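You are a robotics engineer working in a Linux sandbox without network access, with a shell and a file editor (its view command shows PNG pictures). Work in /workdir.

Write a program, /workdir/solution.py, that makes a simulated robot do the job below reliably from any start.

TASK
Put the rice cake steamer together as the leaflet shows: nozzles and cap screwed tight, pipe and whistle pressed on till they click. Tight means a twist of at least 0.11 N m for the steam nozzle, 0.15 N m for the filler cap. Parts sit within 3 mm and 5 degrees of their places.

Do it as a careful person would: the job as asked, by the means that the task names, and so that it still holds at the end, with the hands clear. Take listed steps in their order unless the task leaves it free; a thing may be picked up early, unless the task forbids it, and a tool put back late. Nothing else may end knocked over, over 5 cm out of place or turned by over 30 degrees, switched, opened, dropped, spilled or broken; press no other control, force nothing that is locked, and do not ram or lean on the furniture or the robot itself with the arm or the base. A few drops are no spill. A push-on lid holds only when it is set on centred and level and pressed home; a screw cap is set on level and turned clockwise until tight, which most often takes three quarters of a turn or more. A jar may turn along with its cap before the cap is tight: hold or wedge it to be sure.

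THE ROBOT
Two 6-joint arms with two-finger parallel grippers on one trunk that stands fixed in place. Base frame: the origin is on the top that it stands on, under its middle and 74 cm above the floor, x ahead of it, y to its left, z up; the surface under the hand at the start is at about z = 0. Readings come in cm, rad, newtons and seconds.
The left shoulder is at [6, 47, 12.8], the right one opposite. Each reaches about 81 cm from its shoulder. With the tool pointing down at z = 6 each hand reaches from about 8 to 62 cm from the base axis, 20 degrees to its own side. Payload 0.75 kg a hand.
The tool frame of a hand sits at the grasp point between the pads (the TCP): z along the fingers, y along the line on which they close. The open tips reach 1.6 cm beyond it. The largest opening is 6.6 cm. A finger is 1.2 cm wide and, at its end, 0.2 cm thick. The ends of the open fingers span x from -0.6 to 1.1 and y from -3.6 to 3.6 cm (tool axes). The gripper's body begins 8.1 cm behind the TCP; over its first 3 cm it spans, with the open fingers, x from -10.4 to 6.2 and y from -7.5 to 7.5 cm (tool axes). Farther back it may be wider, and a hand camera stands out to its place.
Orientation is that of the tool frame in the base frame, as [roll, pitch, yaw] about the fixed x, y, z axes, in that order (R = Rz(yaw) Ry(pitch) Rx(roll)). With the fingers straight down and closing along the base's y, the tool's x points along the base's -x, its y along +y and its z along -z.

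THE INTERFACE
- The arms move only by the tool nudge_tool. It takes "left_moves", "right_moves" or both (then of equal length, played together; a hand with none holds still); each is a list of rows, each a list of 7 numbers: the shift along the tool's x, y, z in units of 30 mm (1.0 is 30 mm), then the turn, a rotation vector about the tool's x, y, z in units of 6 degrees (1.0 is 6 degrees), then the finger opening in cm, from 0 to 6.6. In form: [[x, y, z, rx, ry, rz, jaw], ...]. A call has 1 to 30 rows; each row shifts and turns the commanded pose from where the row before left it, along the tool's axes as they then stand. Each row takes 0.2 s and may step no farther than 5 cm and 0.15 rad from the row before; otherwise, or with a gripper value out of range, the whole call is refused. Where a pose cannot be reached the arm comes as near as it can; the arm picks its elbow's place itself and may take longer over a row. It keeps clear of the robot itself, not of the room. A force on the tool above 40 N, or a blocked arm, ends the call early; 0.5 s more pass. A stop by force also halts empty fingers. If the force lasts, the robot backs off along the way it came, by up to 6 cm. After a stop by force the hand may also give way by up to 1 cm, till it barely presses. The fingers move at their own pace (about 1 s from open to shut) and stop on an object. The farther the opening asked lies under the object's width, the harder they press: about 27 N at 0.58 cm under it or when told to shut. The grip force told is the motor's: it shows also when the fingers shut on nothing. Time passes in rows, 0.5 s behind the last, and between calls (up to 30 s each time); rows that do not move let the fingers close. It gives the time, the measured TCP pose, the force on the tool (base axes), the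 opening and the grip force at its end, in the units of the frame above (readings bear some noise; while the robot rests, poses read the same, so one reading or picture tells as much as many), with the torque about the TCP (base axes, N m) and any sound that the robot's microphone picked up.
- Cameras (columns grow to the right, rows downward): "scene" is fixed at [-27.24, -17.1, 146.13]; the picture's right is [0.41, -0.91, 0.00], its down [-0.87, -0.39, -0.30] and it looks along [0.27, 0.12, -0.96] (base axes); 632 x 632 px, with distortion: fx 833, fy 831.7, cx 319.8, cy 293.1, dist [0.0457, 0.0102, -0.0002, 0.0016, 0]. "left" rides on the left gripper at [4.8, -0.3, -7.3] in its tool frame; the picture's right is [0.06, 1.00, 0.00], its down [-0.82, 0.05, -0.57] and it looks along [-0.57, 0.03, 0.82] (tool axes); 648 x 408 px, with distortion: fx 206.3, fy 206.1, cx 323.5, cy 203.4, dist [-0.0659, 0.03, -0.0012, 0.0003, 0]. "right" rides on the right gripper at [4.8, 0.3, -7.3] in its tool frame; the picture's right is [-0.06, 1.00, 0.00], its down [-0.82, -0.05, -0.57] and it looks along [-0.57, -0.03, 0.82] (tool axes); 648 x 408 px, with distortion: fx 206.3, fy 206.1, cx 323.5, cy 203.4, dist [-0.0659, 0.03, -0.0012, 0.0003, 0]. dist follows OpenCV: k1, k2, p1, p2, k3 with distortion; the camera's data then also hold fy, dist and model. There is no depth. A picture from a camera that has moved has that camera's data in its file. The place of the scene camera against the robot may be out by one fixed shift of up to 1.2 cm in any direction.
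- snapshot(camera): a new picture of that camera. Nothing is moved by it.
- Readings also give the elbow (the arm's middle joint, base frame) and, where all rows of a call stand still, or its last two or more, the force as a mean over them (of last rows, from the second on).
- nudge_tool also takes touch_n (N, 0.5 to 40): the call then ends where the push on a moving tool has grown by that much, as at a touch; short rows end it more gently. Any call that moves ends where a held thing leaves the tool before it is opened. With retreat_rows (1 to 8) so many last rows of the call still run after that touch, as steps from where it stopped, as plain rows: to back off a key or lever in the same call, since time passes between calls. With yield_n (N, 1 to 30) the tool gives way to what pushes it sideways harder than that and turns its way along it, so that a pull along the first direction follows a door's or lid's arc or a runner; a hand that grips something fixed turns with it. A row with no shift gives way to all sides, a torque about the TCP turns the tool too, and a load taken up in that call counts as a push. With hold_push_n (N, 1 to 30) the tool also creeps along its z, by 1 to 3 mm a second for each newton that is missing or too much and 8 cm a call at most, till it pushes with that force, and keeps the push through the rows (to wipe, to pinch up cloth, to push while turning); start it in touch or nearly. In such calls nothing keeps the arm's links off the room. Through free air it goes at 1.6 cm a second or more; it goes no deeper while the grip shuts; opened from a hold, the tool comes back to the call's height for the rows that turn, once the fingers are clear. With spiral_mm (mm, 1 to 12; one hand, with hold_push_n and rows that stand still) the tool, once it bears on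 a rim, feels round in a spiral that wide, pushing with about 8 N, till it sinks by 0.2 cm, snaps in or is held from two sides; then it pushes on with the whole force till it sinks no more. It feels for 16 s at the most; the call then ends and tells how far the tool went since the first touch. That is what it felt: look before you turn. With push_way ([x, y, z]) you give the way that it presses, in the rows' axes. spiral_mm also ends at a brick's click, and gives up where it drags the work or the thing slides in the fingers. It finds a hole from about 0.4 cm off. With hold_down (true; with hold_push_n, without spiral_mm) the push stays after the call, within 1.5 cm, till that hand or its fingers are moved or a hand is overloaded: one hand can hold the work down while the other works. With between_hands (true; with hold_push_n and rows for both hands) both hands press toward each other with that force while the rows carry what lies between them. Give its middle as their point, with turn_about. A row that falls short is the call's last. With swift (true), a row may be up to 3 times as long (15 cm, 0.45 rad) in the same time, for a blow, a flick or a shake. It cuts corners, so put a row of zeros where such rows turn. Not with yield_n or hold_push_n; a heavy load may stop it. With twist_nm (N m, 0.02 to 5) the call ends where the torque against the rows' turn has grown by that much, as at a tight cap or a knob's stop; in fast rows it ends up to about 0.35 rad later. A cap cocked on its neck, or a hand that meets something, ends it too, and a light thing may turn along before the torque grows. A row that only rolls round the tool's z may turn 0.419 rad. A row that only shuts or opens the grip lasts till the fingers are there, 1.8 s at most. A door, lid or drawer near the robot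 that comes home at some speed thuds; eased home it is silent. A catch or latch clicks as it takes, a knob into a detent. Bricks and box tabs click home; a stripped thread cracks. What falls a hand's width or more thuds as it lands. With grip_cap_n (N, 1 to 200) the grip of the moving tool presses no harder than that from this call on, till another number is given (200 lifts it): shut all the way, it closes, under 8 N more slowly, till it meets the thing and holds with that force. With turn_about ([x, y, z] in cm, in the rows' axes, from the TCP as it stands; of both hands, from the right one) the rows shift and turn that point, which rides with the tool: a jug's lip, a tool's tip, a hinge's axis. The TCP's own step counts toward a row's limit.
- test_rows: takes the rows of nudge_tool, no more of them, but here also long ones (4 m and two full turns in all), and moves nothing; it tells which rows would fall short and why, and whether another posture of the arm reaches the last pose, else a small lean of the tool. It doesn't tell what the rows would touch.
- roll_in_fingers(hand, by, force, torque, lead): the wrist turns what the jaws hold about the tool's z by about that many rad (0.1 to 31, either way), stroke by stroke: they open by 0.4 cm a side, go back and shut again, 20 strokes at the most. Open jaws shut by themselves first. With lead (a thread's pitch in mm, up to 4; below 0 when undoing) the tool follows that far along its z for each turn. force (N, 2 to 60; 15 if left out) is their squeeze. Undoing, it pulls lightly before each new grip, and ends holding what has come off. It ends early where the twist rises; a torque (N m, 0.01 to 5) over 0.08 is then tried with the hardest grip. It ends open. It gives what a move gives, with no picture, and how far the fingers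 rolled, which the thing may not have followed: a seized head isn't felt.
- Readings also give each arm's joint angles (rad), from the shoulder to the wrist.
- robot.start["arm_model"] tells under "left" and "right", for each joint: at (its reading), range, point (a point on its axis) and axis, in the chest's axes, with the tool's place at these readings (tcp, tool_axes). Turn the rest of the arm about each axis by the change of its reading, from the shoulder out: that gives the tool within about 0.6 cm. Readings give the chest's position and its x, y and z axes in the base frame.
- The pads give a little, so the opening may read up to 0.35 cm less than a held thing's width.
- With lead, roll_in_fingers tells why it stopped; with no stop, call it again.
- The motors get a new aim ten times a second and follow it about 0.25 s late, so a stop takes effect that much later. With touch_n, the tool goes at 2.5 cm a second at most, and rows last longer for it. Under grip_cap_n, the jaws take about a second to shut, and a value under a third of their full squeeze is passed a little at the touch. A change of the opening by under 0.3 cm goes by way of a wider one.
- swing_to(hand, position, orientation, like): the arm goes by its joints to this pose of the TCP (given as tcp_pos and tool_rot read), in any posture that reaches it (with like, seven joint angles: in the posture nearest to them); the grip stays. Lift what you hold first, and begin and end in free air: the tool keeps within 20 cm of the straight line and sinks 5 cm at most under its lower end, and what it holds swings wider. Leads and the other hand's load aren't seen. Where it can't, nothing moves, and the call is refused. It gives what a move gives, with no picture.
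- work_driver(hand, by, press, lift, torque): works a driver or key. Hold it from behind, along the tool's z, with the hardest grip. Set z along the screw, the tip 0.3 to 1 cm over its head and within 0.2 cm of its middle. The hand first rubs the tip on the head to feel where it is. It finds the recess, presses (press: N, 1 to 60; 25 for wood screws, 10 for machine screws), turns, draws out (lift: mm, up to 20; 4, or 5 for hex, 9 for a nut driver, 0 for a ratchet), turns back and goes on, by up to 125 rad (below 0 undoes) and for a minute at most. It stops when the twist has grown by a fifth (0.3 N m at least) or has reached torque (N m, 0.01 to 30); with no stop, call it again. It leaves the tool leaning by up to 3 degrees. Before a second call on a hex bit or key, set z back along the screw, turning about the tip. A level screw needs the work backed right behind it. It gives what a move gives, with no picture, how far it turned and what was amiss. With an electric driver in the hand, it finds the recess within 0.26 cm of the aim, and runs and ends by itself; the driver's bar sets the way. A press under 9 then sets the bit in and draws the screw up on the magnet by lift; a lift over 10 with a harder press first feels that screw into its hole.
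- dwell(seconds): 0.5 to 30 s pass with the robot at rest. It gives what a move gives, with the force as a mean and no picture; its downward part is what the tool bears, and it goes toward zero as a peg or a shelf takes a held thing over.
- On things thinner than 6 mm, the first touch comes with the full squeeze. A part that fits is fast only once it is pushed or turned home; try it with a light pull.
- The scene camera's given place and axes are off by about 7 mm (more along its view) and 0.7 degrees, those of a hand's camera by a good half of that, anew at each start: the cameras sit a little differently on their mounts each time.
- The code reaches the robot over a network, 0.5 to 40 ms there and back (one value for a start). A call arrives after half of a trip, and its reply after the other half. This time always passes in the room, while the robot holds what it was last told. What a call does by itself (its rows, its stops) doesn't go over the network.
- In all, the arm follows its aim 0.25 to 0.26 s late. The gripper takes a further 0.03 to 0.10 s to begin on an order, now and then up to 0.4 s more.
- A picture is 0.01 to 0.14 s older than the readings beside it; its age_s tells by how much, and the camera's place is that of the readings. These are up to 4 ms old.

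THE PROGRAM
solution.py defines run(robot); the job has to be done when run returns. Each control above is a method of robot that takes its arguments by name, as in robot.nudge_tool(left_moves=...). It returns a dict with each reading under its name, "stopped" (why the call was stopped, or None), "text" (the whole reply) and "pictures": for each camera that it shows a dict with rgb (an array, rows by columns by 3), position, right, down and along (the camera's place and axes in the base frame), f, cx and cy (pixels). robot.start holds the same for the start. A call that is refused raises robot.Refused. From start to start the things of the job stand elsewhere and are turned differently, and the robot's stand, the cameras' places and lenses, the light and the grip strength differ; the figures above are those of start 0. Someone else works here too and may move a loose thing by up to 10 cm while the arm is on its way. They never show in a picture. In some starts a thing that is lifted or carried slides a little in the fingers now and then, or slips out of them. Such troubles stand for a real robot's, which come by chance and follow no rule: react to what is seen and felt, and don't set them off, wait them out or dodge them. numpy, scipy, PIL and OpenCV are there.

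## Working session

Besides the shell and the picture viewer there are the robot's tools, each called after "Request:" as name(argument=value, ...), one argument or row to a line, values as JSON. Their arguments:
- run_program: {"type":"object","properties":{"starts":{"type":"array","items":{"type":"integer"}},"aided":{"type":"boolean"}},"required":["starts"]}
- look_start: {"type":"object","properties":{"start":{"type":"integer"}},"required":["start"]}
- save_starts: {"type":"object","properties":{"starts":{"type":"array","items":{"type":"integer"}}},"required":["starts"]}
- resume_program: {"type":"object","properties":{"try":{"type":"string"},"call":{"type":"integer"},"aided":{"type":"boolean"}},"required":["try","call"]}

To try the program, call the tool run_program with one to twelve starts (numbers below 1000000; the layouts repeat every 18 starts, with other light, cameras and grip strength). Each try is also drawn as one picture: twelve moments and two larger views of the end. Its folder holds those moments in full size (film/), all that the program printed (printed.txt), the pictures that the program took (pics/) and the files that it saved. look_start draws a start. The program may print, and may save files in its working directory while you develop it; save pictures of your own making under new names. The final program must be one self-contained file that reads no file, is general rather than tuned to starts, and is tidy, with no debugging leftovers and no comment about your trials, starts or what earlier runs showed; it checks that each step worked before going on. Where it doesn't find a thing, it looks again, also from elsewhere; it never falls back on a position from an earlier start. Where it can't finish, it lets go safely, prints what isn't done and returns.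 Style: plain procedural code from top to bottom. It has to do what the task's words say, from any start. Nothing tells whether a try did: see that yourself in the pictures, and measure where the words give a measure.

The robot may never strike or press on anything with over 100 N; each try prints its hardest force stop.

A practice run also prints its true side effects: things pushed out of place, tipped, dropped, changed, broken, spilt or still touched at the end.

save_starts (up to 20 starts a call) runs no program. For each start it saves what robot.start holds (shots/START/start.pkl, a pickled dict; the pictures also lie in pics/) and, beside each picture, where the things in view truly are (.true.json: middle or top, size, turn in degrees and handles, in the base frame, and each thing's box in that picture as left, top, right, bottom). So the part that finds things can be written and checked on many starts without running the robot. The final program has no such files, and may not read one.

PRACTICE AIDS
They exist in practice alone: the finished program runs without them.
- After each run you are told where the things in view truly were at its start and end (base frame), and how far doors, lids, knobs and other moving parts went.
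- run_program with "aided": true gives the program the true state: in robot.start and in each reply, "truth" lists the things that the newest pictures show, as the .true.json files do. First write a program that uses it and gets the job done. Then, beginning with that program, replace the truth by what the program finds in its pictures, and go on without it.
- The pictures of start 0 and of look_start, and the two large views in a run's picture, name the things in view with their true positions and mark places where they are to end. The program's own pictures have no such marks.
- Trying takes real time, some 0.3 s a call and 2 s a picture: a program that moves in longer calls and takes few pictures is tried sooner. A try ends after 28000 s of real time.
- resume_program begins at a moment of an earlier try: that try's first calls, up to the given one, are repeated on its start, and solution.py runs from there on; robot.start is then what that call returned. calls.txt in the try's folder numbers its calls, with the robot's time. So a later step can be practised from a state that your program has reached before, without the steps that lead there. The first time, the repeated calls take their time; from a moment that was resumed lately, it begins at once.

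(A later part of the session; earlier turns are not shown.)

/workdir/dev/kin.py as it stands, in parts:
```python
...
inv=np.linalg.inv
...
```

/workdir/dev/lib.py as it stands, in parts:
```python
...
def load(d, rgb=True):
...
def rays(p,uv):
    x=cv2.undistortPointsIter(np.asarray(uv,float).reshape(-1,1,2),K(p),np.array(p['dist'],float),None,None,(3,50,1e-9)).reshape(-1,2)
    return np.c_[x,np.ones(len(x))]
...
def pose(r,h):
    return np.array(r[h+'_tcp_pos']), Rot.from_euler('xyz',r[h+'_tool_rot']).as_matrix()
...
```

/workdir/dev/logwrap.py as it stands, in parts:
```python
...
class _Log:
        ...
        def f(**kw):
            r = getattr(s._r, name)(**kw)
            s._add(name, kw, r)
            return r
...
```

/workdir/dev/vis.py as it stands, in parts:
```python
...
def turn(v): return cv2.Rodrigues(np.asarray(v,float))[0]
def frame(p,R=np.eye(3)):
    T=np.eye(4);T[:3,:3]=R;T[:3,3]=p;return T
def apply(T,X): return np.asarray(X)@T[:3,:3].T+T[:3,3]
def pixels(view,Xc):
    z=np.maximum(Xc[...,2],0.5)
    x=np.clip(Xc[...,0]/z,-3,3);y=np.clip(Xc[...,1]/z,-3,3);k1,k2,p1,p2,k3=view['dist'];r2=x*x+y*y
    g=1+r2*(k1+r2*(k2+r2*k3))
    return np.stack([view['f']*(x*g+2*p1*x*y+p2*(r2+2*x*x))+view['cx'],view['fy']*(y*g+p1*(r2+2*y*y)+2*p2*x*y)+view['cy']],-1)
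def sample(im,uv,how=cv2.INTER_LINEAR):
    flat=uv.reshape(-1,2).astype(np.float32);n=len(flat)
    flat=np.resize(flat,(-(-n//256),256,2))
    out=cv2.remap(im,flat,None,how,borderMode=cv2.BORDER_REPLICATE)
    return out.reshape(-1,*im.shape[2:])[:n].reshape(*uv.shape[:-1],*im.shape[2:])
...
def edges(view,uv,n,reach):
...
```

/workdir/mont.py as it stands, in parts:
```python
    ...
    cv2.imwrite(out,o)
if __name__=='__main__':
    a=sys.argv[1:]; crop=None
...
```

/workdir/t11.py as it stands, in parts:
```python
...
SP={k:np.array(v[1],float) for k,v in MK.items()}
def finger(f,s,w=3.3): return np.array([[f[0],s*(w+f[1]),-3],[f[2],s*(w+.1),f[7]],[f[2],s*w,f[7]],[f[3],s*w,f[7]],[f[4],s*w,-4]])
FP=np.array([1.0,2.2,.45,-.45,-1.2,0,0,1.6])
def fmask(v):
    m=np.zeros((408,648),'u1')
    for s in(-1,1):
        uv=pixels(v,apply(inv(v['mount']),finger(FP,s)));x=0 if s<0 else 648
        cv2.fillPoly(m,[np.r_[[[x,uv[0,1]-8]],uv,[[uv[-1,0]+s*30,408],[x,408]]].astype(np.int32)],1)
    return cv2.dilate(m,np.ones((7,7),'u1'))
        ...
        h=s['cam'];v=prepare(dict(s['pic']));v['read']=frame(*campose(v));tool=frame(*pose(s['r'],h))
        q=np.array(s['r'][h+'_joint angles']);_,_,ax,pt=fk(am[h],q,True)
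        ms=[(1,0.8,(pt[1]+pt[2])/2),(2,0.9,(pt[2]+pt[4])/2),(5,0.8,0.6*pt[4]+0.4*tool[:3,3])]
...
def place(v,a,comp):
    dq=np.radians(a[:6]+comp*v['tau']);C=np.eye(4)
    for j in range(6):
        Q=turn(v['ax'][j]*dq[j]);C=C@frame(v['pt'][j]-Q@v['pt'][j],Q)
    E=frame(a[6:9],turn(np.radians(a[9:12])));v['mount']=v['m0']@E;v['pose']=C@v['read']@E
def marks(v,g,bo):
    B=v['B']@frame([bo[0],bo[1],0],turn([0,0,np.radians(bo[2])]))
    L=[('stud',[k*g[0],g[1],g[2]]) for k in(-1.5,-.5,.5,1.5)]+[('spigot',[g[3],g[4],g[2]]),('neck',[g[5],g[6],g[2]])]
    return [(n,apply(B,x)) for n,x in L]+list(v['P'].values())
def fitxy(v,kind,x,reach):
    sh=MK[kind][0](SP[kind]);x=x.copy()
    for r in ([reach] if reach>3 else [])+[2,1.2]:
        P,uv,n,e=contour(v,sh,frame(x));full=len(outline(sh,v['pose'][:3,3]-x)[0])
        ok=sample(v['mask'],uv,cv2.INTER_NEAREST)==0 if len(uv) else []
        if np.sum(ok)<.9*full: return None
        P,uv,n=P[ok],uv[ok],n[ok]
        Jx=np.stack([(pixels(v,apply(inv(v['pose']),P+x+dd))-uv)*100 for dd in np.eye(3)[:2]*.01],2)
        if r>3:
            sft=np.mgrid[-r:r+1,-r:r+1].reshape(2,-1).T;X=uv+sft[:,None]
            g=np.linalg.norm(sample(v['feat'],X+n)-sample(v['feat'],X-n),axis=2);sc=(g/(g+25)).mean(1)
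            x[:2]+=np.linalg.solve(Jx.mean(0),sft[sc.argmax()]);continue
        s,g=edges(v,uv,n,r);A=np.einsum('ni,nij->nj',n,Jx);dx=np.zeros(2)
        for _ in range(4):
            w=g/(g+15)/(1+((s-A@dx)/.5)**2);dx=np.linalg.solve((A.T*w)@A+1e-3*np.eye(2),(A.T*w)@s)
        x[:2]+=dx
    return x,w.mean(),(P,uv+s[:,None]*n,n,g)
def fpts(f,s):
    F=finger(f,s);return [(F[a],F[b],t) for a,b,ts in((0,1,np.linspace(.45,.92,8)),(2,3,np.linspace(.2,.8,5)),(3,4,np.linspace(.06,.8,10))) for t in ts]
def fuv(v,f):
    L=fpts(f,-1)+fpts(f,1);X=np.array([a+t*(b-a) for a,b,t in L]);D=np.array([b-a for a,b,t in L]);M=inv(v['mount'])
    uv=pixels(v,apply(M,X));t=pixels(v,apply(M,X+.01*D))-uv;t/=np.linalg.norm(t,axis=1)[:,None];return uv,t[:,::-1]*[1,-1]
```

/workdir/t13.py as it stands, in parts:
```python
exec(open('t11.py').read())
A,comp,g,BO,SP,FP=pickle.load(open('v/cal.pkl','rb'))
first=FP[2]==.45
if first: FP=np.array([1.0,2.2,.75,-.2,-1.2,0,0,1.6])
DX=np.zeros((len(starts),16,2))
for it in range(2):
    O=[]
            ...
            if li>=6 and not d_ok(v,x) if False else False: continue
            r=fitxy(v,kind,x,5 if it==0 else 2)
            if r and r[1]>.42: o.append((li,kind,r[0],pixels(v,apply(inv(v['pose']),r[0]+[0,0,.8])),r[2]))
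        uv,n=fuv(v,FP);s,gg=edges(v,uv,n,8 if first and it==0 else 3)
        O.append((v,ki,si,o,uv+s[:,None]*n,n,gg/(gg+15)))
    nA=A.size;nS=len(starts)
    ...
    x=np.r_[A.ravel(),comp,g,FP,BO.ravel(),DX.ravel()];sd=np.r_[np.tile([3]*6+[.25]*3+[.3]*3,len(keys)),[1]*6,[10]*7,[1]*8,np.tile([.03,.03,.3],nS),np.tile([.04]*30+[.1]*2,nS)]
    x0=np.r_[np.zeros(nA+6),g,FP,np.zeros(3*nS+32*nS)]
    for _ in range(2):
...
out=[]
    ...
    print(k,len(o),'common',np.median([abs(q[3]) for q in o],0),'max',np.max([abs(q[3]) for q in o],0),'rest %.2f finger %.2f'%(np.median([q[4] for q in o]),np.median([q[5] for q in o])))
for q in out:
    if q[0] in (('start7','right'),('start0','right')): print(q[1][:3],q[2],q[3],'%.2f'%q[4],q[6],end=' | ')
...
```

View /workdir/v/a.png

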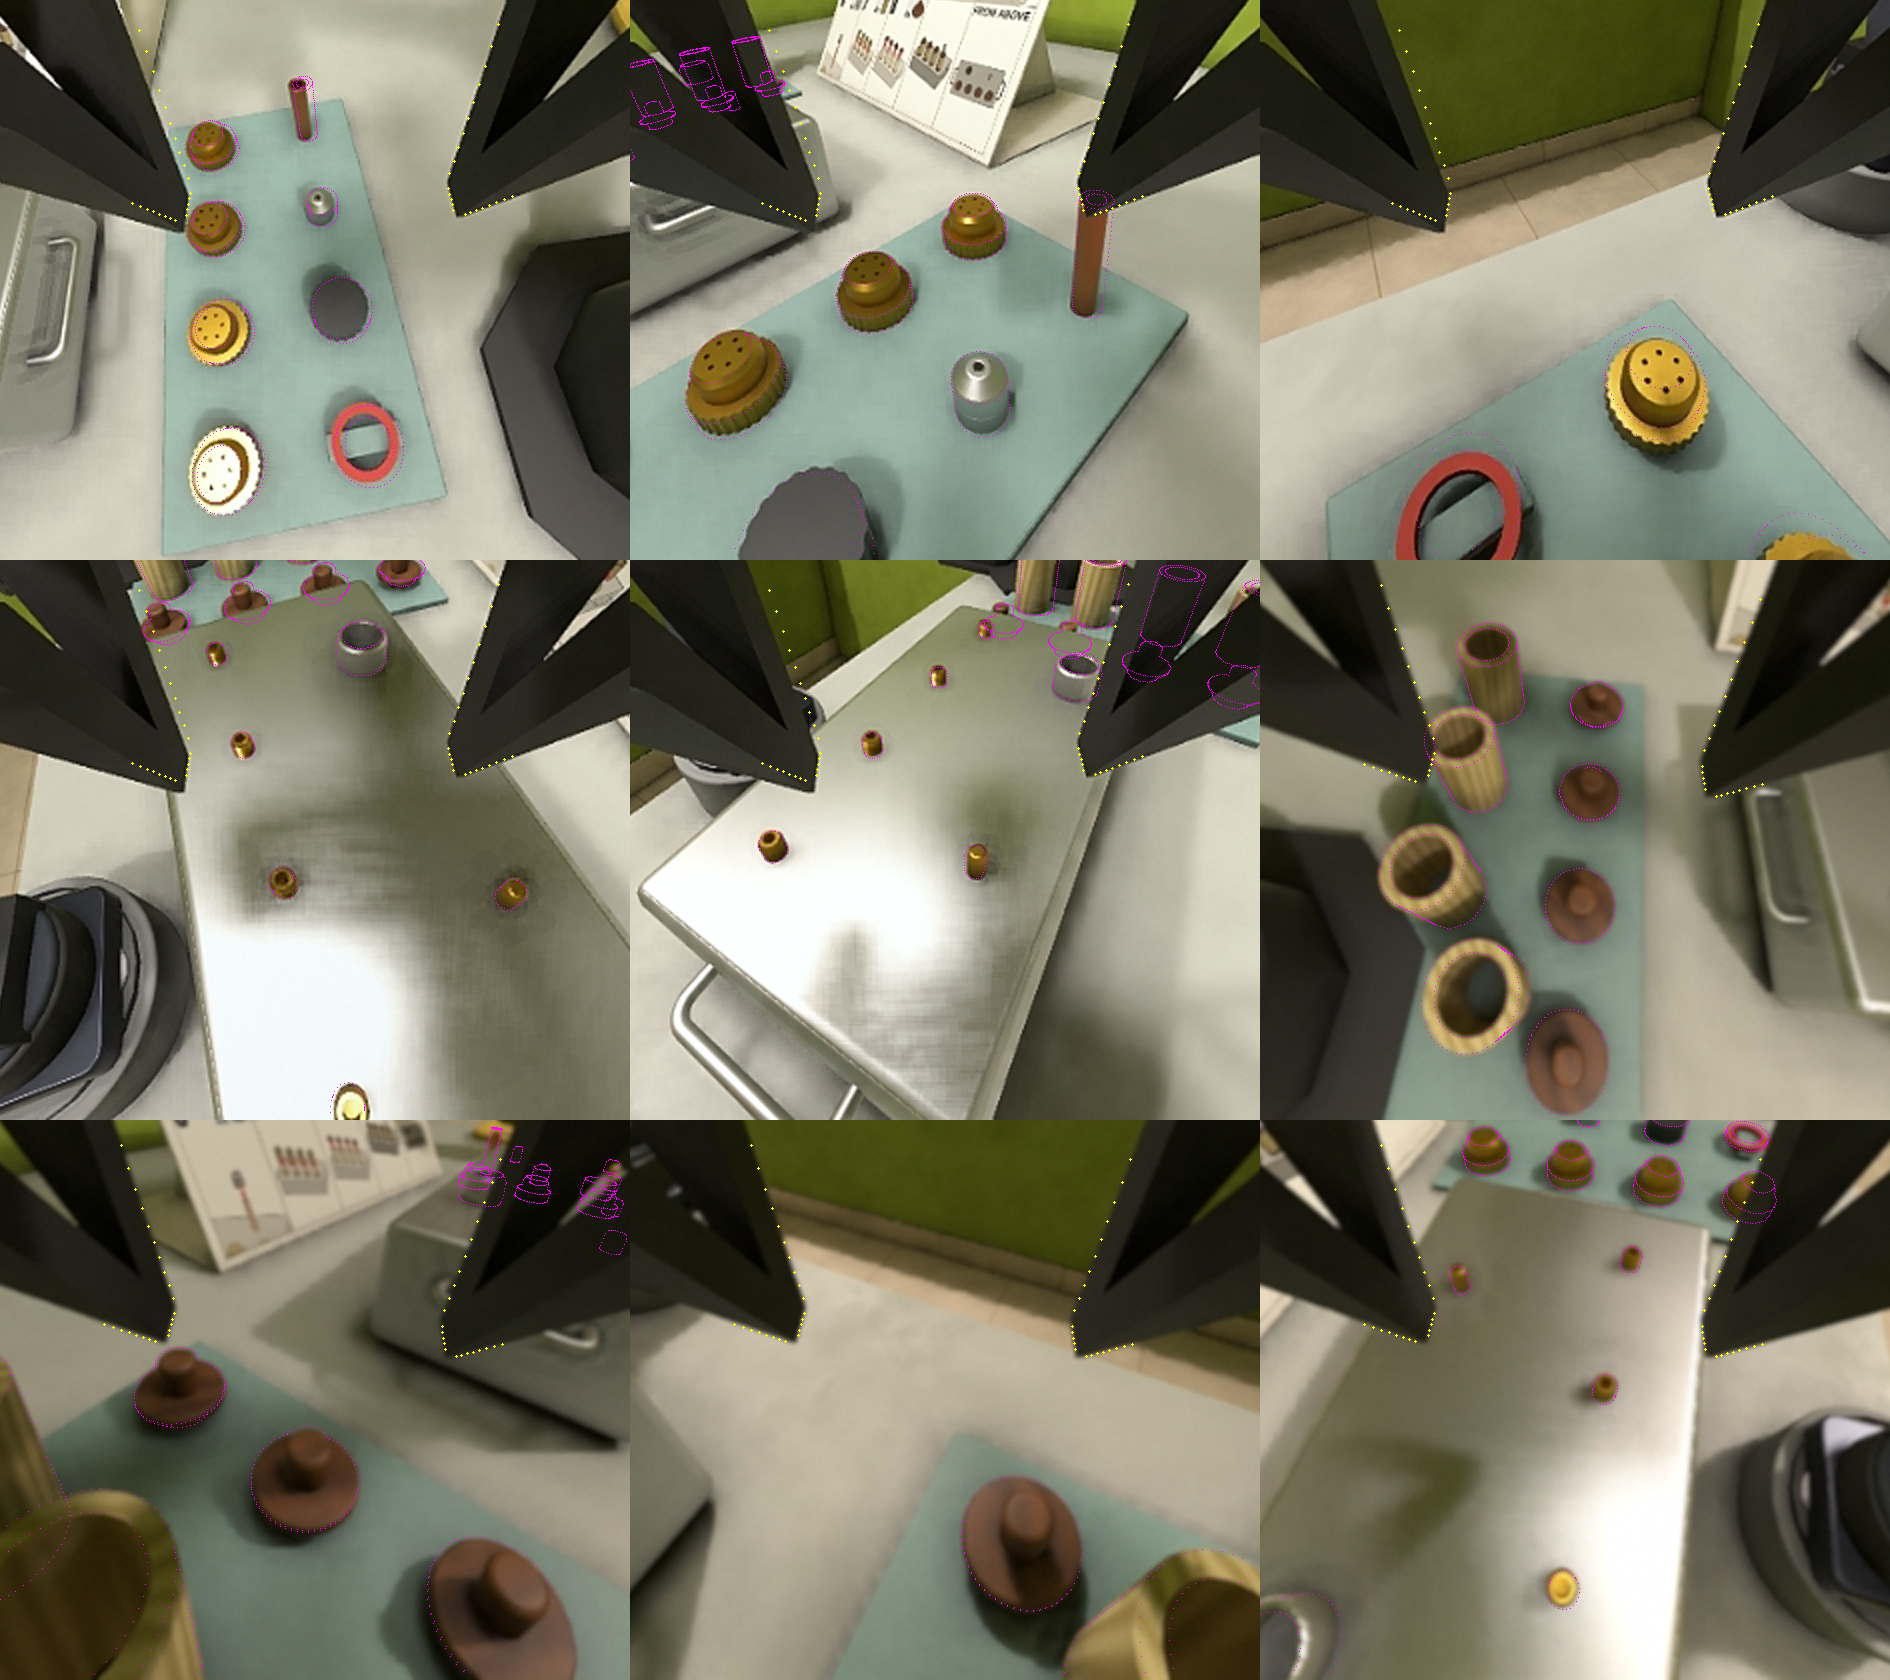

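```bash
cd /workdir; cat >> t11.py <<'E'
def finger_edges(vs,f):
    grey=np.mean([v['rgb'].mean(2) for v in vs],0).astype('f4');uv,n=fuv(vs[0],f);h=len(uv)//2;out=[]
    for U,N,s in((uv[:h],n[:h],-1),(uv[h:],-n[h:],1)):
        N=N*np.sign(N[10,0]*-s)
        sft=np.mgrid[-24:25,-24:25].reshape(2,-1).T;X=U+sft[:,None]
        a,b=sample(grey,X+2*N),sample(grey,X-2*N);U=U+sft[((a-b)/(a+b+20)).mean(1).argmax()]
        t=np.arange(-5,5.01,.25);pr=sample(grey,U[:,None]+t[:,None]*N[:,None],cv2.INTER_CUBIC);gr=pr[:,6:]-pr[:,:-6];w=np.maximum(gr-.7*gr.max(1)[:,None],0)
        out.append(U+N*((w@t[3:-3])/w.sum(1))[:,None])
    return np.vstack(out),n
E
python3 t12.py >/dev/null
python3 - <<'E'
s=open('t13.py').read()
s=s.replace("if first: FP=np.array([1.0,2.2,.75,-.2,-1.2,0,0,1.6])","""FP=np.array([1.0,2.9,.88,-.15,-1.06,0,0,1.6]);FP0=FP.copy()
SP.update(nozzle=np.array([1.96,1.15,1.45,2.21,1.22]),spigot=np.array([.38,1.15,1.33]),stud=np.array([.49,.8,.39,.96]),lid=np.array([.8,1.1,.87,1.6,.7,2.08]))""")
s=s.replace("    O=[]\n","""    O=[];FE={}
    for ki,key in enumerate(keys):
        vs=[v for v in views if v['key']==key];place(vs[0],A[ki],comp);FE[key]=finger_edges(vs,FP)+(len(vs),)
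""",1)
s=s.replace("uv,n=fuv(v,FP);s,gg=edges(v,uv,n,8 if first and it==0 else 3)","uv,n,m=FE[v['key']]").replace("O.append((v,ki,si,o,uv+s[:,None]*n,n,gg/(gg+15)))","O.append((v,ki,si,o,uv,n,np.sqrt(4/m)))")
s=s.replace("g,FP,np.zeros(3*nS","g,FP0,np.zeros(3*nS").replace("for it in range(2)","for it in range(4)").replace("5 if it==0 else 2","6 if it<2 else 2").replace("fw*.25","fw*.4")
s=s.split("for q in out:")[0]
s+='''
v=[v for v in views if v['key']==('start0','right')][0];M=v['mount'];o=M[:3,3]
def plane(a,b,w):
    n=M[:3,:3]@np.cross(*rays(v,[a,b]));n/=np.linalg.norm(n);return np.r_[n,n@o+n[1]*w]
P=np.array([plane([251,172.4],[170,203],3.3),plane([289,170],[170,226],1.5),plane([321,168],[222,229],0)])
for z in (1.6,-3): print('outer edge',z,np.linalg.lstsq(P[:,:2],P[:,3]-P[:,2]*z,rcond=None)[0])
'''
open('t13.py','w').write(s)
E
python3 t13.py | tail -42
```

```text
left [[0.0591, -0.8169, -0.5738, 4.7912], [0.9983, 0.0483, 0.0342, -0.2645], [-0.0002, -0.5748, 0.8183, -7.31]]
right [[-0.0603, -0.8164, -0.5744, 4.7693], [0.9982, -0.0492, -0.0349, 0.2807], [0.0002, -0.5754, 0.8178, -7.3136]]
med {'stud': (280, 0.28, 0.92), 'spigot': (91, 0.24, 0.69), 'nozzle': (81, 0.32, 2.01), 'finger': (4278, 0.22, 0.84), 'neck': (21, 0.31, 0.99), 'lid': (49, 0.51, 3.67), 'pipe': (8, 0.77, 3.85), 'whistle': (10, 0.62, 2.89), 'cap': (9, 0.44, 4.67), 'ring': (13, 0.53, 3.35), 'mould': (17, 0.41, 3.36)}
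comp [ 0.   -0.04  0.17 -0.46 -0.41 -0.01] g [ 6.61 -3.33  8.48  6.61  4.08 -6.63  4.07] FP [ 0.37  5.25  0.88 -0.14 -1.06  0.    0.    1.52]
med {'stud': (292, 0.25, 0.99), 'spigot': (94, 0.24, 0.77), 'nozzle': (79, 0.24, 1.7), 'finger': (4278, 0.16, 0.62), 'neck': (45, 0.41, 1.3), 'lid': (50, 0.34, 3.31), 'whistle': (9, 0.65, 3.2), 'cap': (7, 0.39, 2.16), 'pipe': (2, 0.98, 3.78), 'ring': (13, 0.3, 3.4), 'mould': (17, 0.32, 2.38)}
comp [ 0.   -0.04  0.11 -0.66 -0.43 -0.01] g [ 6.61 -3.34  8.49  6.61  4.07 -6.63  4.06] FP [-0.29  7.85  0.89 -0.13 -1.05  0.    0.    1.48]
med {'stud': (288, 0.24, 0.83), 'spigot': (91, 0.23, 0.66), 'nozzle': (68, 0.21, 1.09), 'finger': (4278, 0.18, 0.64), 'neck': (42, 0.34, 1.0), 'lid': (35, 0.13, 0.93), 'whistle': (6, 0.19, 1.2), 'cap': (6, 0.2, 1.9), 'ring': (11, 0.21, 1.69), 'mould': (13, 0.28, 1.2)}
comp [ 0.   -0.04  0.11 -0.73 -0.46 -0.02] g [ 6.61 -3.35  8.47  6.61  4.06 -6.62  4.05] FP [ 0.05  7.27  0.89 -0.13 -1.05  0.    0.    1.46]
med {'stud': (288, 0.23, 0.83), 'spigot': (93, 0.23, 0.66), 'nozzle': (68, 0.21, 1.07), 'finger': (4278, 0.11, 0.42), 'neck': (40, 0.31, 0.99), 'lid': (33, 0.15, 0.98), 'whistle': (6, 0.2, 1.04), 'cap': (6, 0.19, 1.88), 'ring': (11, 0.19, 1.6), 'mould': (12, 0.27, 0.69)}
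comp [ 0.   -0.04  0.11 -0.7  -0.44 -0.02] g [ 6.61 -3.34  8.46  6.61  4.07 -6.62  4.06] FP [ 2.28  0.44  0.89 -0.13 -1.04  0.    0.    1.46]
{'nozzle': array([1.96, 1.14, 1.5 , 2.08, 1.22]), 'cap': array([1.87]), 'ring': array([1.9 , 1.34]), 'pipe': array([0.71, 0.41]), 'mould': array([2.04, 1.5 ]), 'lid': array([0.96, 1.06, 0.85, 1.6 , 0.66, 2.09]), 'whistle': array([2.28, 0.5 , 2.7 , 1.07]), 'neck': array([1.31, 1.37, 1.05, 1.73, 1.04]), 'stud': array([0.48, 0.77, 0.39, 0.93]), 'spigot': array([0.37, 1.09, 1.29])}
[[ 0.73  1.1  -1.21 -5.12  1.84 -0.63 -0.01 -0.23 -0.21  0.18 -0.03  0.25]
 [-0.64  0.47 -0.64 -0.04  1.53  0.49 -0.07 -0.21 -0.08  0.04  0.53  0.03]
 [-0.9   0.25 -0.31  1.57  1.15 -0.03  0.05  0.25  0.33 -0.47 -0.48 -0.1 ]
 [ 1.91  0.82 -0.52 -4.48 -1.81 -2.4   0.3   0.05 -0.85 -0.05  0.54  0.2 ]
 [-0.56 -0.37 -0.04  1.12 -0.02  1.49 -0.09  0.04 -0.19  0.15 -0.29  0.14]
 [ 0.23  0.36 -0.79 -0.29 -0.3  -1.46 -0.41 -0.31 -0.52 -0.2   0.82  0.02]
 [ 1.58  0.85 -0.67 -3.   -2.25 -1.42  0.44 -0.25  0.72 -0.28  0.92  0.01]
 [ 0.58  0.65 -0.59 -0.98 -1.24  0.85 -0.14 -0.08 -0.19 -0.28  0.42 -0.41]
 [ 0.16  0.35  0.14  2.19 -3.36 -2.47 -0.19  0.5   0.39 -0.57  1.35 -0.99]
 [-0.7   0.06 -0.42  5.16 -2.06  1.93  0.05 -0.03 -0.46  0.38  0.79  0.1 ]]
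[[-0.09 -0.11  0.16]
 [ 0.13  0.01  0.54]
 [ 0.   -0.05  0.33]
 [-0.02  0.11 -0.65]
 [-0.05  0.04  0.16]]
[0.12 0.25 0.63 0.12 0.24 0.35 0.05 0.05 0.07 0.15 0.24 0.23 4.   0.02 0.18 0.33 0.4  4.   0.01 0.07 0.06 0.02 0.07 0.02 0.07 0.26 0.84 0.02 0.03 0.03 4.   4.   0.07]
('start0', 'left') 15 common [0.25 0.19] max [1.41 1.35] rest 0.14 finger 0.05
('start0', 'right') 26 common [0.21 0.19] max [0.65 1.63] rest 0.07 finger 0.07
('start1', 'left') 15 common [0.15 0.18] max [0.4  0.48] rest 0.07 finger 0.25
('start1', 'right') 9 common [0.09 0.07] max [0.31 0.43] rest 0.07 finger 0.14
('start10', 'left') 7 common [0.15 0.25] max [0.39 1.13] rest 0.06 finger 0.15
('start10', 'right') 10 common [0.12 0.15] max [0.26 1.22] rest 0.07 finger 0.17
('start5', 'left') 13 common [0.22 0.27] max [0.62 0.99] rest 0.10 finger 0.17
('start5', 'right') 13 common [0.19 0.18] max [0.86 0.92] rest 0.17 finger 0.08
('start7', 'left') 8 common [0.22 0.2 ] max [1.59 0.83] rest 0.17 finger 0.38
('start7', 'right') 9 common [0.42 0.05] max [2.32 1.16] rest 0.25 finger 0.08
outer edge 1.6 [ 0.8  -0.08]
outer edge -3 [ 1.86 -1.84]
```

```bash
cd /workdir; cat > t14.py <<'E'
exec(open('t11.py').read())
A,comp,g,BO,SP,FP=pickle.load(open('v/cal.pkl','rb'))
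FP=np.array([1.86,1.84,.88,-.14,-1.05,0,0,1.52]);SP.update(nozzle=np.array([1.96,1.15,1.45,2.21,1.22]),pipe=np.array([.65,.42]),whistle=np.array([2.15,.5,2.7,1.08]),lid=np.array([.8,1.08,.86,1.6,.68,2.09]))
O=[];prev={}
logs={d:load(d,False) for d in runs}
for v in views:
    ki=keys.index(v['key']);si=starts.index(v['key'][0]);place(v,A[ki],comp);v['mask']=fmask(v);o=[]
    for li,(kind,x) in enumerate(marks(v,g,BO[si])):
        Xc=apply(inv(v['pose']),x);eye=v['pose'][:3,3]-x
        if Xc[2]<4 or np.linalg.norm(Xc)>(26 if li<6 else 32) or np.hypot(*eye[:2])>eye[2]*1.4: continue
        r=fitxy(v,kind,x,10 if li>5 else 5)
        if r and r[1]>.45: o.append((li,pixels(v,apply(inv(v['pose']),r[0]+[0,0,.8]))))
    log,sh=logs[v['run']];s=[s for s in sh if s['pic']['file']==v['file']][0];h=v['h']
    Q=np.array([e['r'][h+'_joint angles'] for e in log[:s['i']] if 'clock' in e['r']])[:,J];play=Q[0].copy()
    for q in Q: play=np.clip(play,q-.004,q+.004)
    w={k:v[k] for k in v if k not in('rgb','feat','mask')};w['dir']=(Q[-1]-play)/.004;w['q']=Q[-1];w['tool']=frame(*pose(s['r'],h))
    if o: O.append((w,ki,si,np.array([a for a,b in o]),np.array([b for a,b in o])))
FE={}
for ki,key in enumerate(keys):
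    vs=[v for v in views if v['key']==key];place(vs[0],A[ki],comp);FE[ki]=(finger_edges(vs,FP),{k:vs[0][k] for k in vs[0] if k not in('rgb','feat','mask')})
pickle.dump((O,FE,keys,starts),open('v/O.pkl','wb'))
E
python3 t14.py >/dev/null; cat > t15.py <<'E'
from dev.lib import *
from dev.vis import *
src=open('t11.py').read();exec(src[src.index('def finger(f'):src.index('FP=np')]);exec(src[src.index('def marks'):src.index('def fitxy')]);exec(src[src.index('def fpts'):src.index('def finger_edges')])
O,FE,keys,starts=pickle.load(open('v/O.pkl','rb'));A0,comp,g0,BO,SP,_=pickle.load(open('v/cal.pkl','rb'))
FP0=np.array([1.86,1.84,.88,-.14,-1.05,0,0,1.52]);nK=len(keys);nS=len(starts)
def run(extra):
    blocks=dict(A=(A0.copy(),0,np.array([3]*6+[.3]*3+[.4]*3)),g=(g0.copy(),g0,1),FP=(FP0.copy(),FP0,np.array([.01,.01,.2,.2,.2,1,1,.2])),BO=(np.zeros((nS,3)),0,np.array([.03,.03,.3])),DX=(np.zeros((nS,16,2)),0,.04))
    for k,(shp,sd) in extra.items(): blocks[k]=(np.zeros(shp),0,sd)
    P={k:b[0] for k,b in blocks.items()};off={};n=0
    for k in P: off[k]=n;n+=P[k].size
    def get(k,ki): 
        return (P[k] if k in P else 0)+(P[k+'_'][ki] if k+'_' in P else 0)
    def vres(o):
        v,ki,si,li,uv=o;a=P['A'][ki]
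        dq=np.radians(a[:6]+get('comp',ki)*v['tau']+get('dir',ki)*v['dir']+get('back',ki)*np.tanh(v['tau']/.05)+get('gain',ki)*(v['q']-[1,0,1.8,0,1.4,0]))
        Ln=get('len',ki)*np.ones(3);C=frame(get('base',ki)*np.ones(3));pt=v['pt']
        for j in range(6):
            Q=turn(v['ax'][j]*dq[j]);C=C@frame(pt[j]-Q@pt[j],Q)
        C[:3,3]+=Ln[0]*(pt[2]-pt[1])/30+Ln[1]*(pt[4]-pt[2])/30+Ln[2]*v['tool'][:3,2]
        T=C@v['read']@frame(a[6:9],turn(np.radians(a[9:12])));M=marks(v,P['g'],P['BO'][si])
        X=np.array([M[l][1]+[0,0,.8]+(np.r_[P['DX'][si,l-6],0] if l>=6 else 0) for l in li])
        return (pixels(v,apply(inv(T),X))-uv).ravel()
    def fres(ki):
        (uv,nn),v=FE[ki];a=P['A'][ki];v['mount']=v['m0']@frame(a[6:9],turn(np.radians(a[9:12])));return ((fuv(v,P['FP'])[0]-uv)*nn).sum(1)*.7
    for it in range(5):
        sd=np.concatenate([np.broadcast_to(b[2],P[k].shape).ravel() for k,b in blocks.items()]);x=np.concatenate([P[k].ravel() for k in P]);x0=np.concatenate([np.broadcast_to(b[1],P[k].shape).ravel() for k,b in blocks.items()])
        H=np.diag((.3/sd)**2);b=H@(x0-x);cost=0
        def add(f,idx):
            nonlocal cost
            r=f();Jm=[]
            for k,i in idx:
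                fl=P[k].reshape(-1);fl[i]+=1e-3;Jm.append((f()-r)*1e3);fl[i]-=1e-3
            Jm=np.array(Jm).T;w=1/(1+(r/(2,1,.6,.6,.6)[it])**2);I=[off[k]+i for k,i in idx];H[np.ix_(I,I)]+=(Jm.T*w)@Jm;b[I]-=(Jm.T*w)@r;cost+=np.log1p((r/.5)**2).sum()
        for o in O:
            ki,si=o[1:3];idx=[('A',12*ki+i) for i in range(12)]+[('g',i) for i in range(7)]+[('BO',3*si+i) for i in range(3)]+[('DX',32*si+2*(l-6)+i) for l in o[3] if l>5 for i in(0,1)]
            for k in extra: m=P[k].shape[-1];idx+=[(k,(m*ki if k[-1]=='_' else 0)+i) for i in range(m)]
            add(lambda:vres(o),idx)
        for ki in range(nK): add(lambda:fres(ki),[('A',12*ki+i) for i in range(6,12)]+[('FP',i) for i in range(8)])
        x=x+np.linalg.solve(H,b)
        for k in P: P[k]=x[off[k]:off[k]+P[k].size].reshape(P[k].shape)
    rb=np.concatenate([vres(o) for o in O if o[3].min()<6]);rm=np.concatenate([vres(o) for o in O if o[3].min()>=6]);rf=np.concatenate([fres(k) for k in range(nK)])
    print(list(extra),'cost %.0f'%cost,'boiler',np.percentile(abs(rb),[50,90]),'mat',np.percentile(abs(rm),[50,90]),'fing',np.percentile(abs(rf),[50,90]),'g',P['g'],'FP',P['FP'][[2,3,4,7]]);print('    ',{k:P[k] if k[-1]!='_' else P[k].std(0) for k in extra},flush=True)
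    return P
c={'comp':(6,1)}
if __name__=='__main__':
  for e in ({},c,dict(c,dir=(6,.3)),dict(c,back=(6,.3)),dict(c,gain=(6,1)),dict(c,len=(3,.3)),dict(c,base_=((nK,3),.3)),dict(c,len_=((nK,3),.2)),dict(c,comp_=((nK,6),.1)),dict(c,gain_=((nK,6),.5))): run(e)
E
time python3 t15.py
```

```text
[] cost 807 boiler [0.27 0.93] mat [0.42 3.35] fing [0.08 0.26] g [ 6.61 -3.38  8.47  6.61  4.03 -6.62  4.02] FP [ 0.85 -0.15 -1.09  1.57]
     {}
['comp'] cost 785 boiler [0.26 0.89] mat [0.36 3.45] fing [0.08 0.26] g [ 6.61 -3.34  8.47  6.61  4.07 -6.62  4.06] FP [ 0.88 -0.13 -1.05  1.5 ]
     {'comp': array([ 0.  , -0.05,  0.11, -0.59, -0.33, -0.01])}
['comp', 'dir'] cost 781 boiler [0.26 0.85] mat [0.38 3.49] fing [0.08 0.26] g [ 6.61 -3.34  8.46  6.61  4.07 -6.62  4.06] FP [ 0.87 -0.13 -1.06  1.51]
     {'comp': array([ 0.  , -0.05,  0.11, -0.68, -0.3 , -0.  ]), 'dir': array([-0.  , -0.01, -0.01, -0.02, -0.  ,  0.01])}
['comp', 'back'] cost 784 boiler [0.26 0.89] mat [0.36 3.46] fing [0.08 0.26] g [ 6.61 -3.34  8.47  6.61  4.07 -6.62  4.06] FP [ 0.88 -0.13 -1.06  1.51]
     {'comp': array([ 0.  , -0.04,  0.1 , -0.73, -0.17, -0.01]), 'back': array([ 0.  ,  0.04, -0.05,  0.02, -0.02, -0.01])}
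['comp', 'gain'] cost 780 boiler [0.25 0.88] mat [0.38 3.48] fing [0.08 0.26] g [ 6.6  -3.34  8.48  6.6   4.06 -6.62  4.05] FP [ 0.88 -0.12 -1.04  1.48]
     {'comp': array([ 0.  , -0.1 ,  0.13, -1.57, -0.25, -0.01]), 'gain': array([-0.1 ,  0.32,  0.03, -0.59,  0.08,  0.02])}
['comp', 'len'] cost 784 boiler [0.26 0.9 ] mat [0.37 3.41] fing [0.08 0.27] g [ 6.61 -3.35  8.47  6.61  4.07 -6.62  4.06] FP [ 0.88 -0.13 -1.06  1.53]
     {'comp': array([ 0.  , -0.03,  0.13, -0.54, -0.34, -0.01]), 'len': array([ 0.01,  0.05, -0.02])}
['comp', 'base_'] cost 299 boiler [0.16 0.44] mat [0.13 0.44] fing [0.08 0.27] g [ 6.61 -3.42  8.42  6.61  3.99 -6.61  3.98] FP [ 0.89 -0.12 -1.03  1.47]
     {'comp': array([ 0.  , -0.02,  0.04, -0.5 , -0.39,  0.01]), 'base_': array([0.64, 0.26, 0.11])}
['comp', 'len_'] cost 718 boiler [0.23 0.79] mat [0.44 3.48] fing [0.08 0.25] g [ 6.61 -3.37  8.48  6.62  4.05 -6.62  4.05] FP [ 0.89 -0.12 -1.04  1.51]
     {'comp': array([ 0.  , -0.03,  0.21, -0.51, -0.31, -0.  ]), 'len_': array([0.12, 0.28, 0.05])}
['comp', 'comp_'] cost 755 boiler [0.23 0.85] mat [0.39 3.34] fing [0.08 0.25] g [ 6.61 -3.35  8.48  6.61  4.06 -6.62  4.05] FP [ 0.88 -0.13 -1.05  1.52]
     {'comp': array([ 0.  , -0.05,  0.09, -0.56, -0.25, -0.  ]), 'comp_': array([0.  , 0.05, 0.06, 0.06, 0.05, 0.  ])}
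['comp', 'gain_'] cost 691 boiler [0.23 0.83] mat [0.39 2.96] fing [0.08 0.22] g [ 6.6  -3.37  8.49  6.61  4.03 -6.6   4.02] FP [ 0.88 -0.13 -1.06  1.55]
     {'comp': array([ 0.  , -0.02,  0.11, -0.41, -0.12, -0.  ]), 'gain_': array([0.52, 0.43, 0.22, 0.42, 0.23, 0.09])}
real	0m57.550s
user	0m56.990s
sys	0m0.070s
```

```bash
cd /workdir; ls dev runs; cat dev/kin.py dev/e4.py dev/logwrap.py
```

```text
dev:
base.py
e1.py
e2.py
e3.py
e4.py
kin.py
lib.py
logwrap.py
vis.py

runs:
002_start0
003_start0
003_start1
003_start5
004_start0
005_start0
006_start0
006_start10
006_start7
import numpy as np, cv2
from scipy.spatial.transform import Rotation
np.set_printoptions(precision=2,suppress=True,linewidth=160)
NOTE={}
JOINTS=[0,1,3,4,5,6]
arms={};S={}
def turn(v): return cv2.Rodrigues(np.asarray(v,float))[0]
def turn_of(R): return Rotation.from_matrix(R).as_rotvec()
def frame(p,R=np.eye(3)):
    T=np.eye(4);T[:3,:3]=R;T[:3,3]=p;return T
inv=np.linalg.inv
def down(yaw=0,tilt=0,roll=0):
    return turn([0,0,np.radians(yaw)])@turn([0,-np.radians(tilt),0])@turn([0,0,np.radians(roll)])@np.diag([-1.,1,-1])
def forward(a,q):
    T=np.eye(4);ax=[];pt=[]
    for u,p,d in zip(a['axes'],a['points'],q-a['at']):
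        ax.append(T[:3,:3]@u);pt.append(T[:3,:3]@p+T[:3,3])
        Q=turn(u*d);T=T@frame(p-Q@p,Q)
    return T@a['tool'],np.array(ax),np.array(pt)
def inverse(a,G,q):
    q=np.array(q,float)
    for _ in range(30):
        T,ax,pt=forward(a,q)
        e=np.r_[G[:3,3]-T[:3,3],20*turn_of(G[:3,:3]@T[:3,:3].T)]
        if abs(e).max()<1e-4: break
        A=np.c_[np.cross(ax,T[:3,3]-pt),20*ax].T
        q+=np.clip(np.linalg.solve(A.T@A+1e-2*np.eye(6),A.T@e),-.3,.3)
    return q
def note(r):
    S['r']=r
    for h,a in arms.items():
        a['read']=frame(r[h+'_tcp_pos'],Rotation.from_euler('xyz',r[h+'_tool_rot']).as_matrix())
        a['q']=inverse(a,a['read'],np.array(r[h+'_joint angles'])[JOINTS])
    return r
def init(robot):
    S['robot']=robot
    for h in('left','right'):
        m=robot.start['arm_model'][h];c=np.array([0,0,12.8]);ax=np.array(m['axis'])[JOINTS]
        u,_,vt=np.linalg.svd(np.array(m['tool_axes']).T)
        arms[h]=dict(name=h,axes=ax/np.linalg.norm(ax,axis=1)[:,None],points=np.array(m['point'])[JOINTS]+c,at=np.array(m['at'])[JOINTS],tool=frame(m['tcp']+c,u@vt),jaw=6.6)
    note(robot.start)
    for a in arms.values(): a['cmd']=a['read'].copy()
def swing(a,T):
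    r=note(S['robot'].swing_to(hand=a['name'],position=T[:3,3].tolist(),orientation=Rotation.from_matrix(T[:3,:3]).as_euler('xyz').tolist()))
    a['cmd']=T.copy();return r
def play(a,poses,**kw):
    rows=[]
    for T in poses:
        D=inv(a['cmd'])@T;a['cmd']=T
        rows.append([*(D[:3,3]/3).tolist(),*(np.degrees(turn_of(D[:3,:3]))/6).tolist(),a['jaw']])
    return note(S['robot'].nudge_tool(**{a['name']+'_moves':rows},**kw))
BAND=np.radians([.15,.85,.4,.2,.25,.25])
def line(a,T,**kw):
    A=a['cmd'];v=turn_of(A[:3,:3].T@T[:3,:3]);d=T[:3,3]-A[:3,3];n=int(max(1,np.ceil(np.linalg.norm(d)/2.5),np.ceil(np.linalg.norm(v)/.14)))
    P=[frame(A[:3,3]+d*k/n,A[:3,:3]@turn(v*k/n)) for k in range(1,n+1)]
    for k in range(0,n,30): r=play(a,P[k:k+30],**kw)
    return r
def settle(a,T,out,mode):
    goal=inverse(a,T,a['q']);reach=np.hypot(*(T[:2,3]-a['points'][0][:2]))
    band=BAND*[1,.6+reach/75,1,1,1,1]
    centre=inverse(a,a['cmd'],a['q'])-a['q']-a['dir']*band
    for k in range(7):
        e=goal-a['q']
        if mode:
            _,ax,pt=forward(a,a['q']);A=np.c_[np.cross(ax,T[:3,3]-pt)*[1,1,.4],ax*3].T
            err=A@e;best=None
            for m in range(64):
                use=np.array([m>>j&1 for j in range(6)],bool);x=np.zeros(6)
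                if use.any(): x[use]=np.linalg.lstsq(A[:,use],err,rcond=None)[0]
                c=((err-A@x)**2).sum()+((A*use*np.radians([.04,.15,.1,.08,.08,.1]))**2).sum()
                if best is None or c<best[0]: best=(c,x)
            e=best[1]
        d=np.sign(e)*(abs(e)>np.radians(.03));g=a['q']+e
        push=forward(a,g+centre+d*band)[0]
        play(a,[push,push,forward(a,g+centre)[0]])
        centre+=.5*(g-a['q'])*(d!=0)
        print('(%4.1f %4.1f %3.1f)'%(10*np.hypot(*(a['read']-T)[:2,3]),10*(a['read']-T)[2,3],np.degrees(np.linalg.norm(turn_of(a['read'][:3,:3]@T[:3,:3].T)))),end=' ',file=out)
    print(mode,int(reach),file=out)
def run(robot):
    init(robot);out=open('out.txt','w')
    rng=np.random.default_rng(1)
    for h,s in (('right',1),('left',-1)):
        a=arms[h];T=a['cmd'].copy();T[2,3]=30;line(a,T);line(a,frame([28,-s*35,28],down(s*30)))
    for h,s in (('right',1),('left',-1)):
        a=arms[h]
        V=[([24,-29,22],0,0),([14,-29,22],0,0),([15,-24,18],90,0),([26,-25,13],50,0),([20,-30,13],60,25),([12,-28,13],90,0),([5,-28,13],120,0),([6,-24,13],160,15),([16,-18,20],180,25),([19,-8,18],90,0),([15,0,17],80,0),([20,4,16],60,0),([14,-6,20],10,0),([20,-5,17],130,10),([14,-2,17],90,30)]
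        for k,(p,y,t) in enumerate(V):
            T=frame(np.array(p)*[1,s,1],down(s*y,t));q=a['q'].copy();line(a,T)
            if k in(3,5,6,9,10,11):
                a['dir']=np.sign(a['q']-q);settle(a,T,out,k%2)
            robot.snapshot(camera=h)
        line(a,frame([22,-s*30,24],down(s*60)))


# ---- development logging wrapper ----
import pickle as _pk, time as _tm
_run = run
class _Log:
    def __init__(s, robot):
        s._r = robot; s.start = robot.start; s.Refused = robot.Refused; s.log = []
        s._add('start', {}, robot.start)
    def _add(s, name, kw, r):
        d = {k: v for k, v in r.items() if k != 'pictures'}
        d['pictures'] = {c: {k: v for k, v in p.items() if k != 'rgb'} for c, p in (r.get('pictures') or {}).items()}
        s.log.append(dict(call=name, kw=kw, r=d, note=dict(globals().get('NOTE', {})), t=_tm.process_time()))
    def __getattr__(s, name):
        def f(**kw):
            r = getattr(s._r, name)(**kw)
            s._add(name, kw, r)
            return r
        return f
def run(robot):
    w = _Log(robot)
    globals()['LOG'] = w.log
    try:
        _run(w)
    finally:
        _pk.dump(w.log, open('log.pkl', 'wb'))
```

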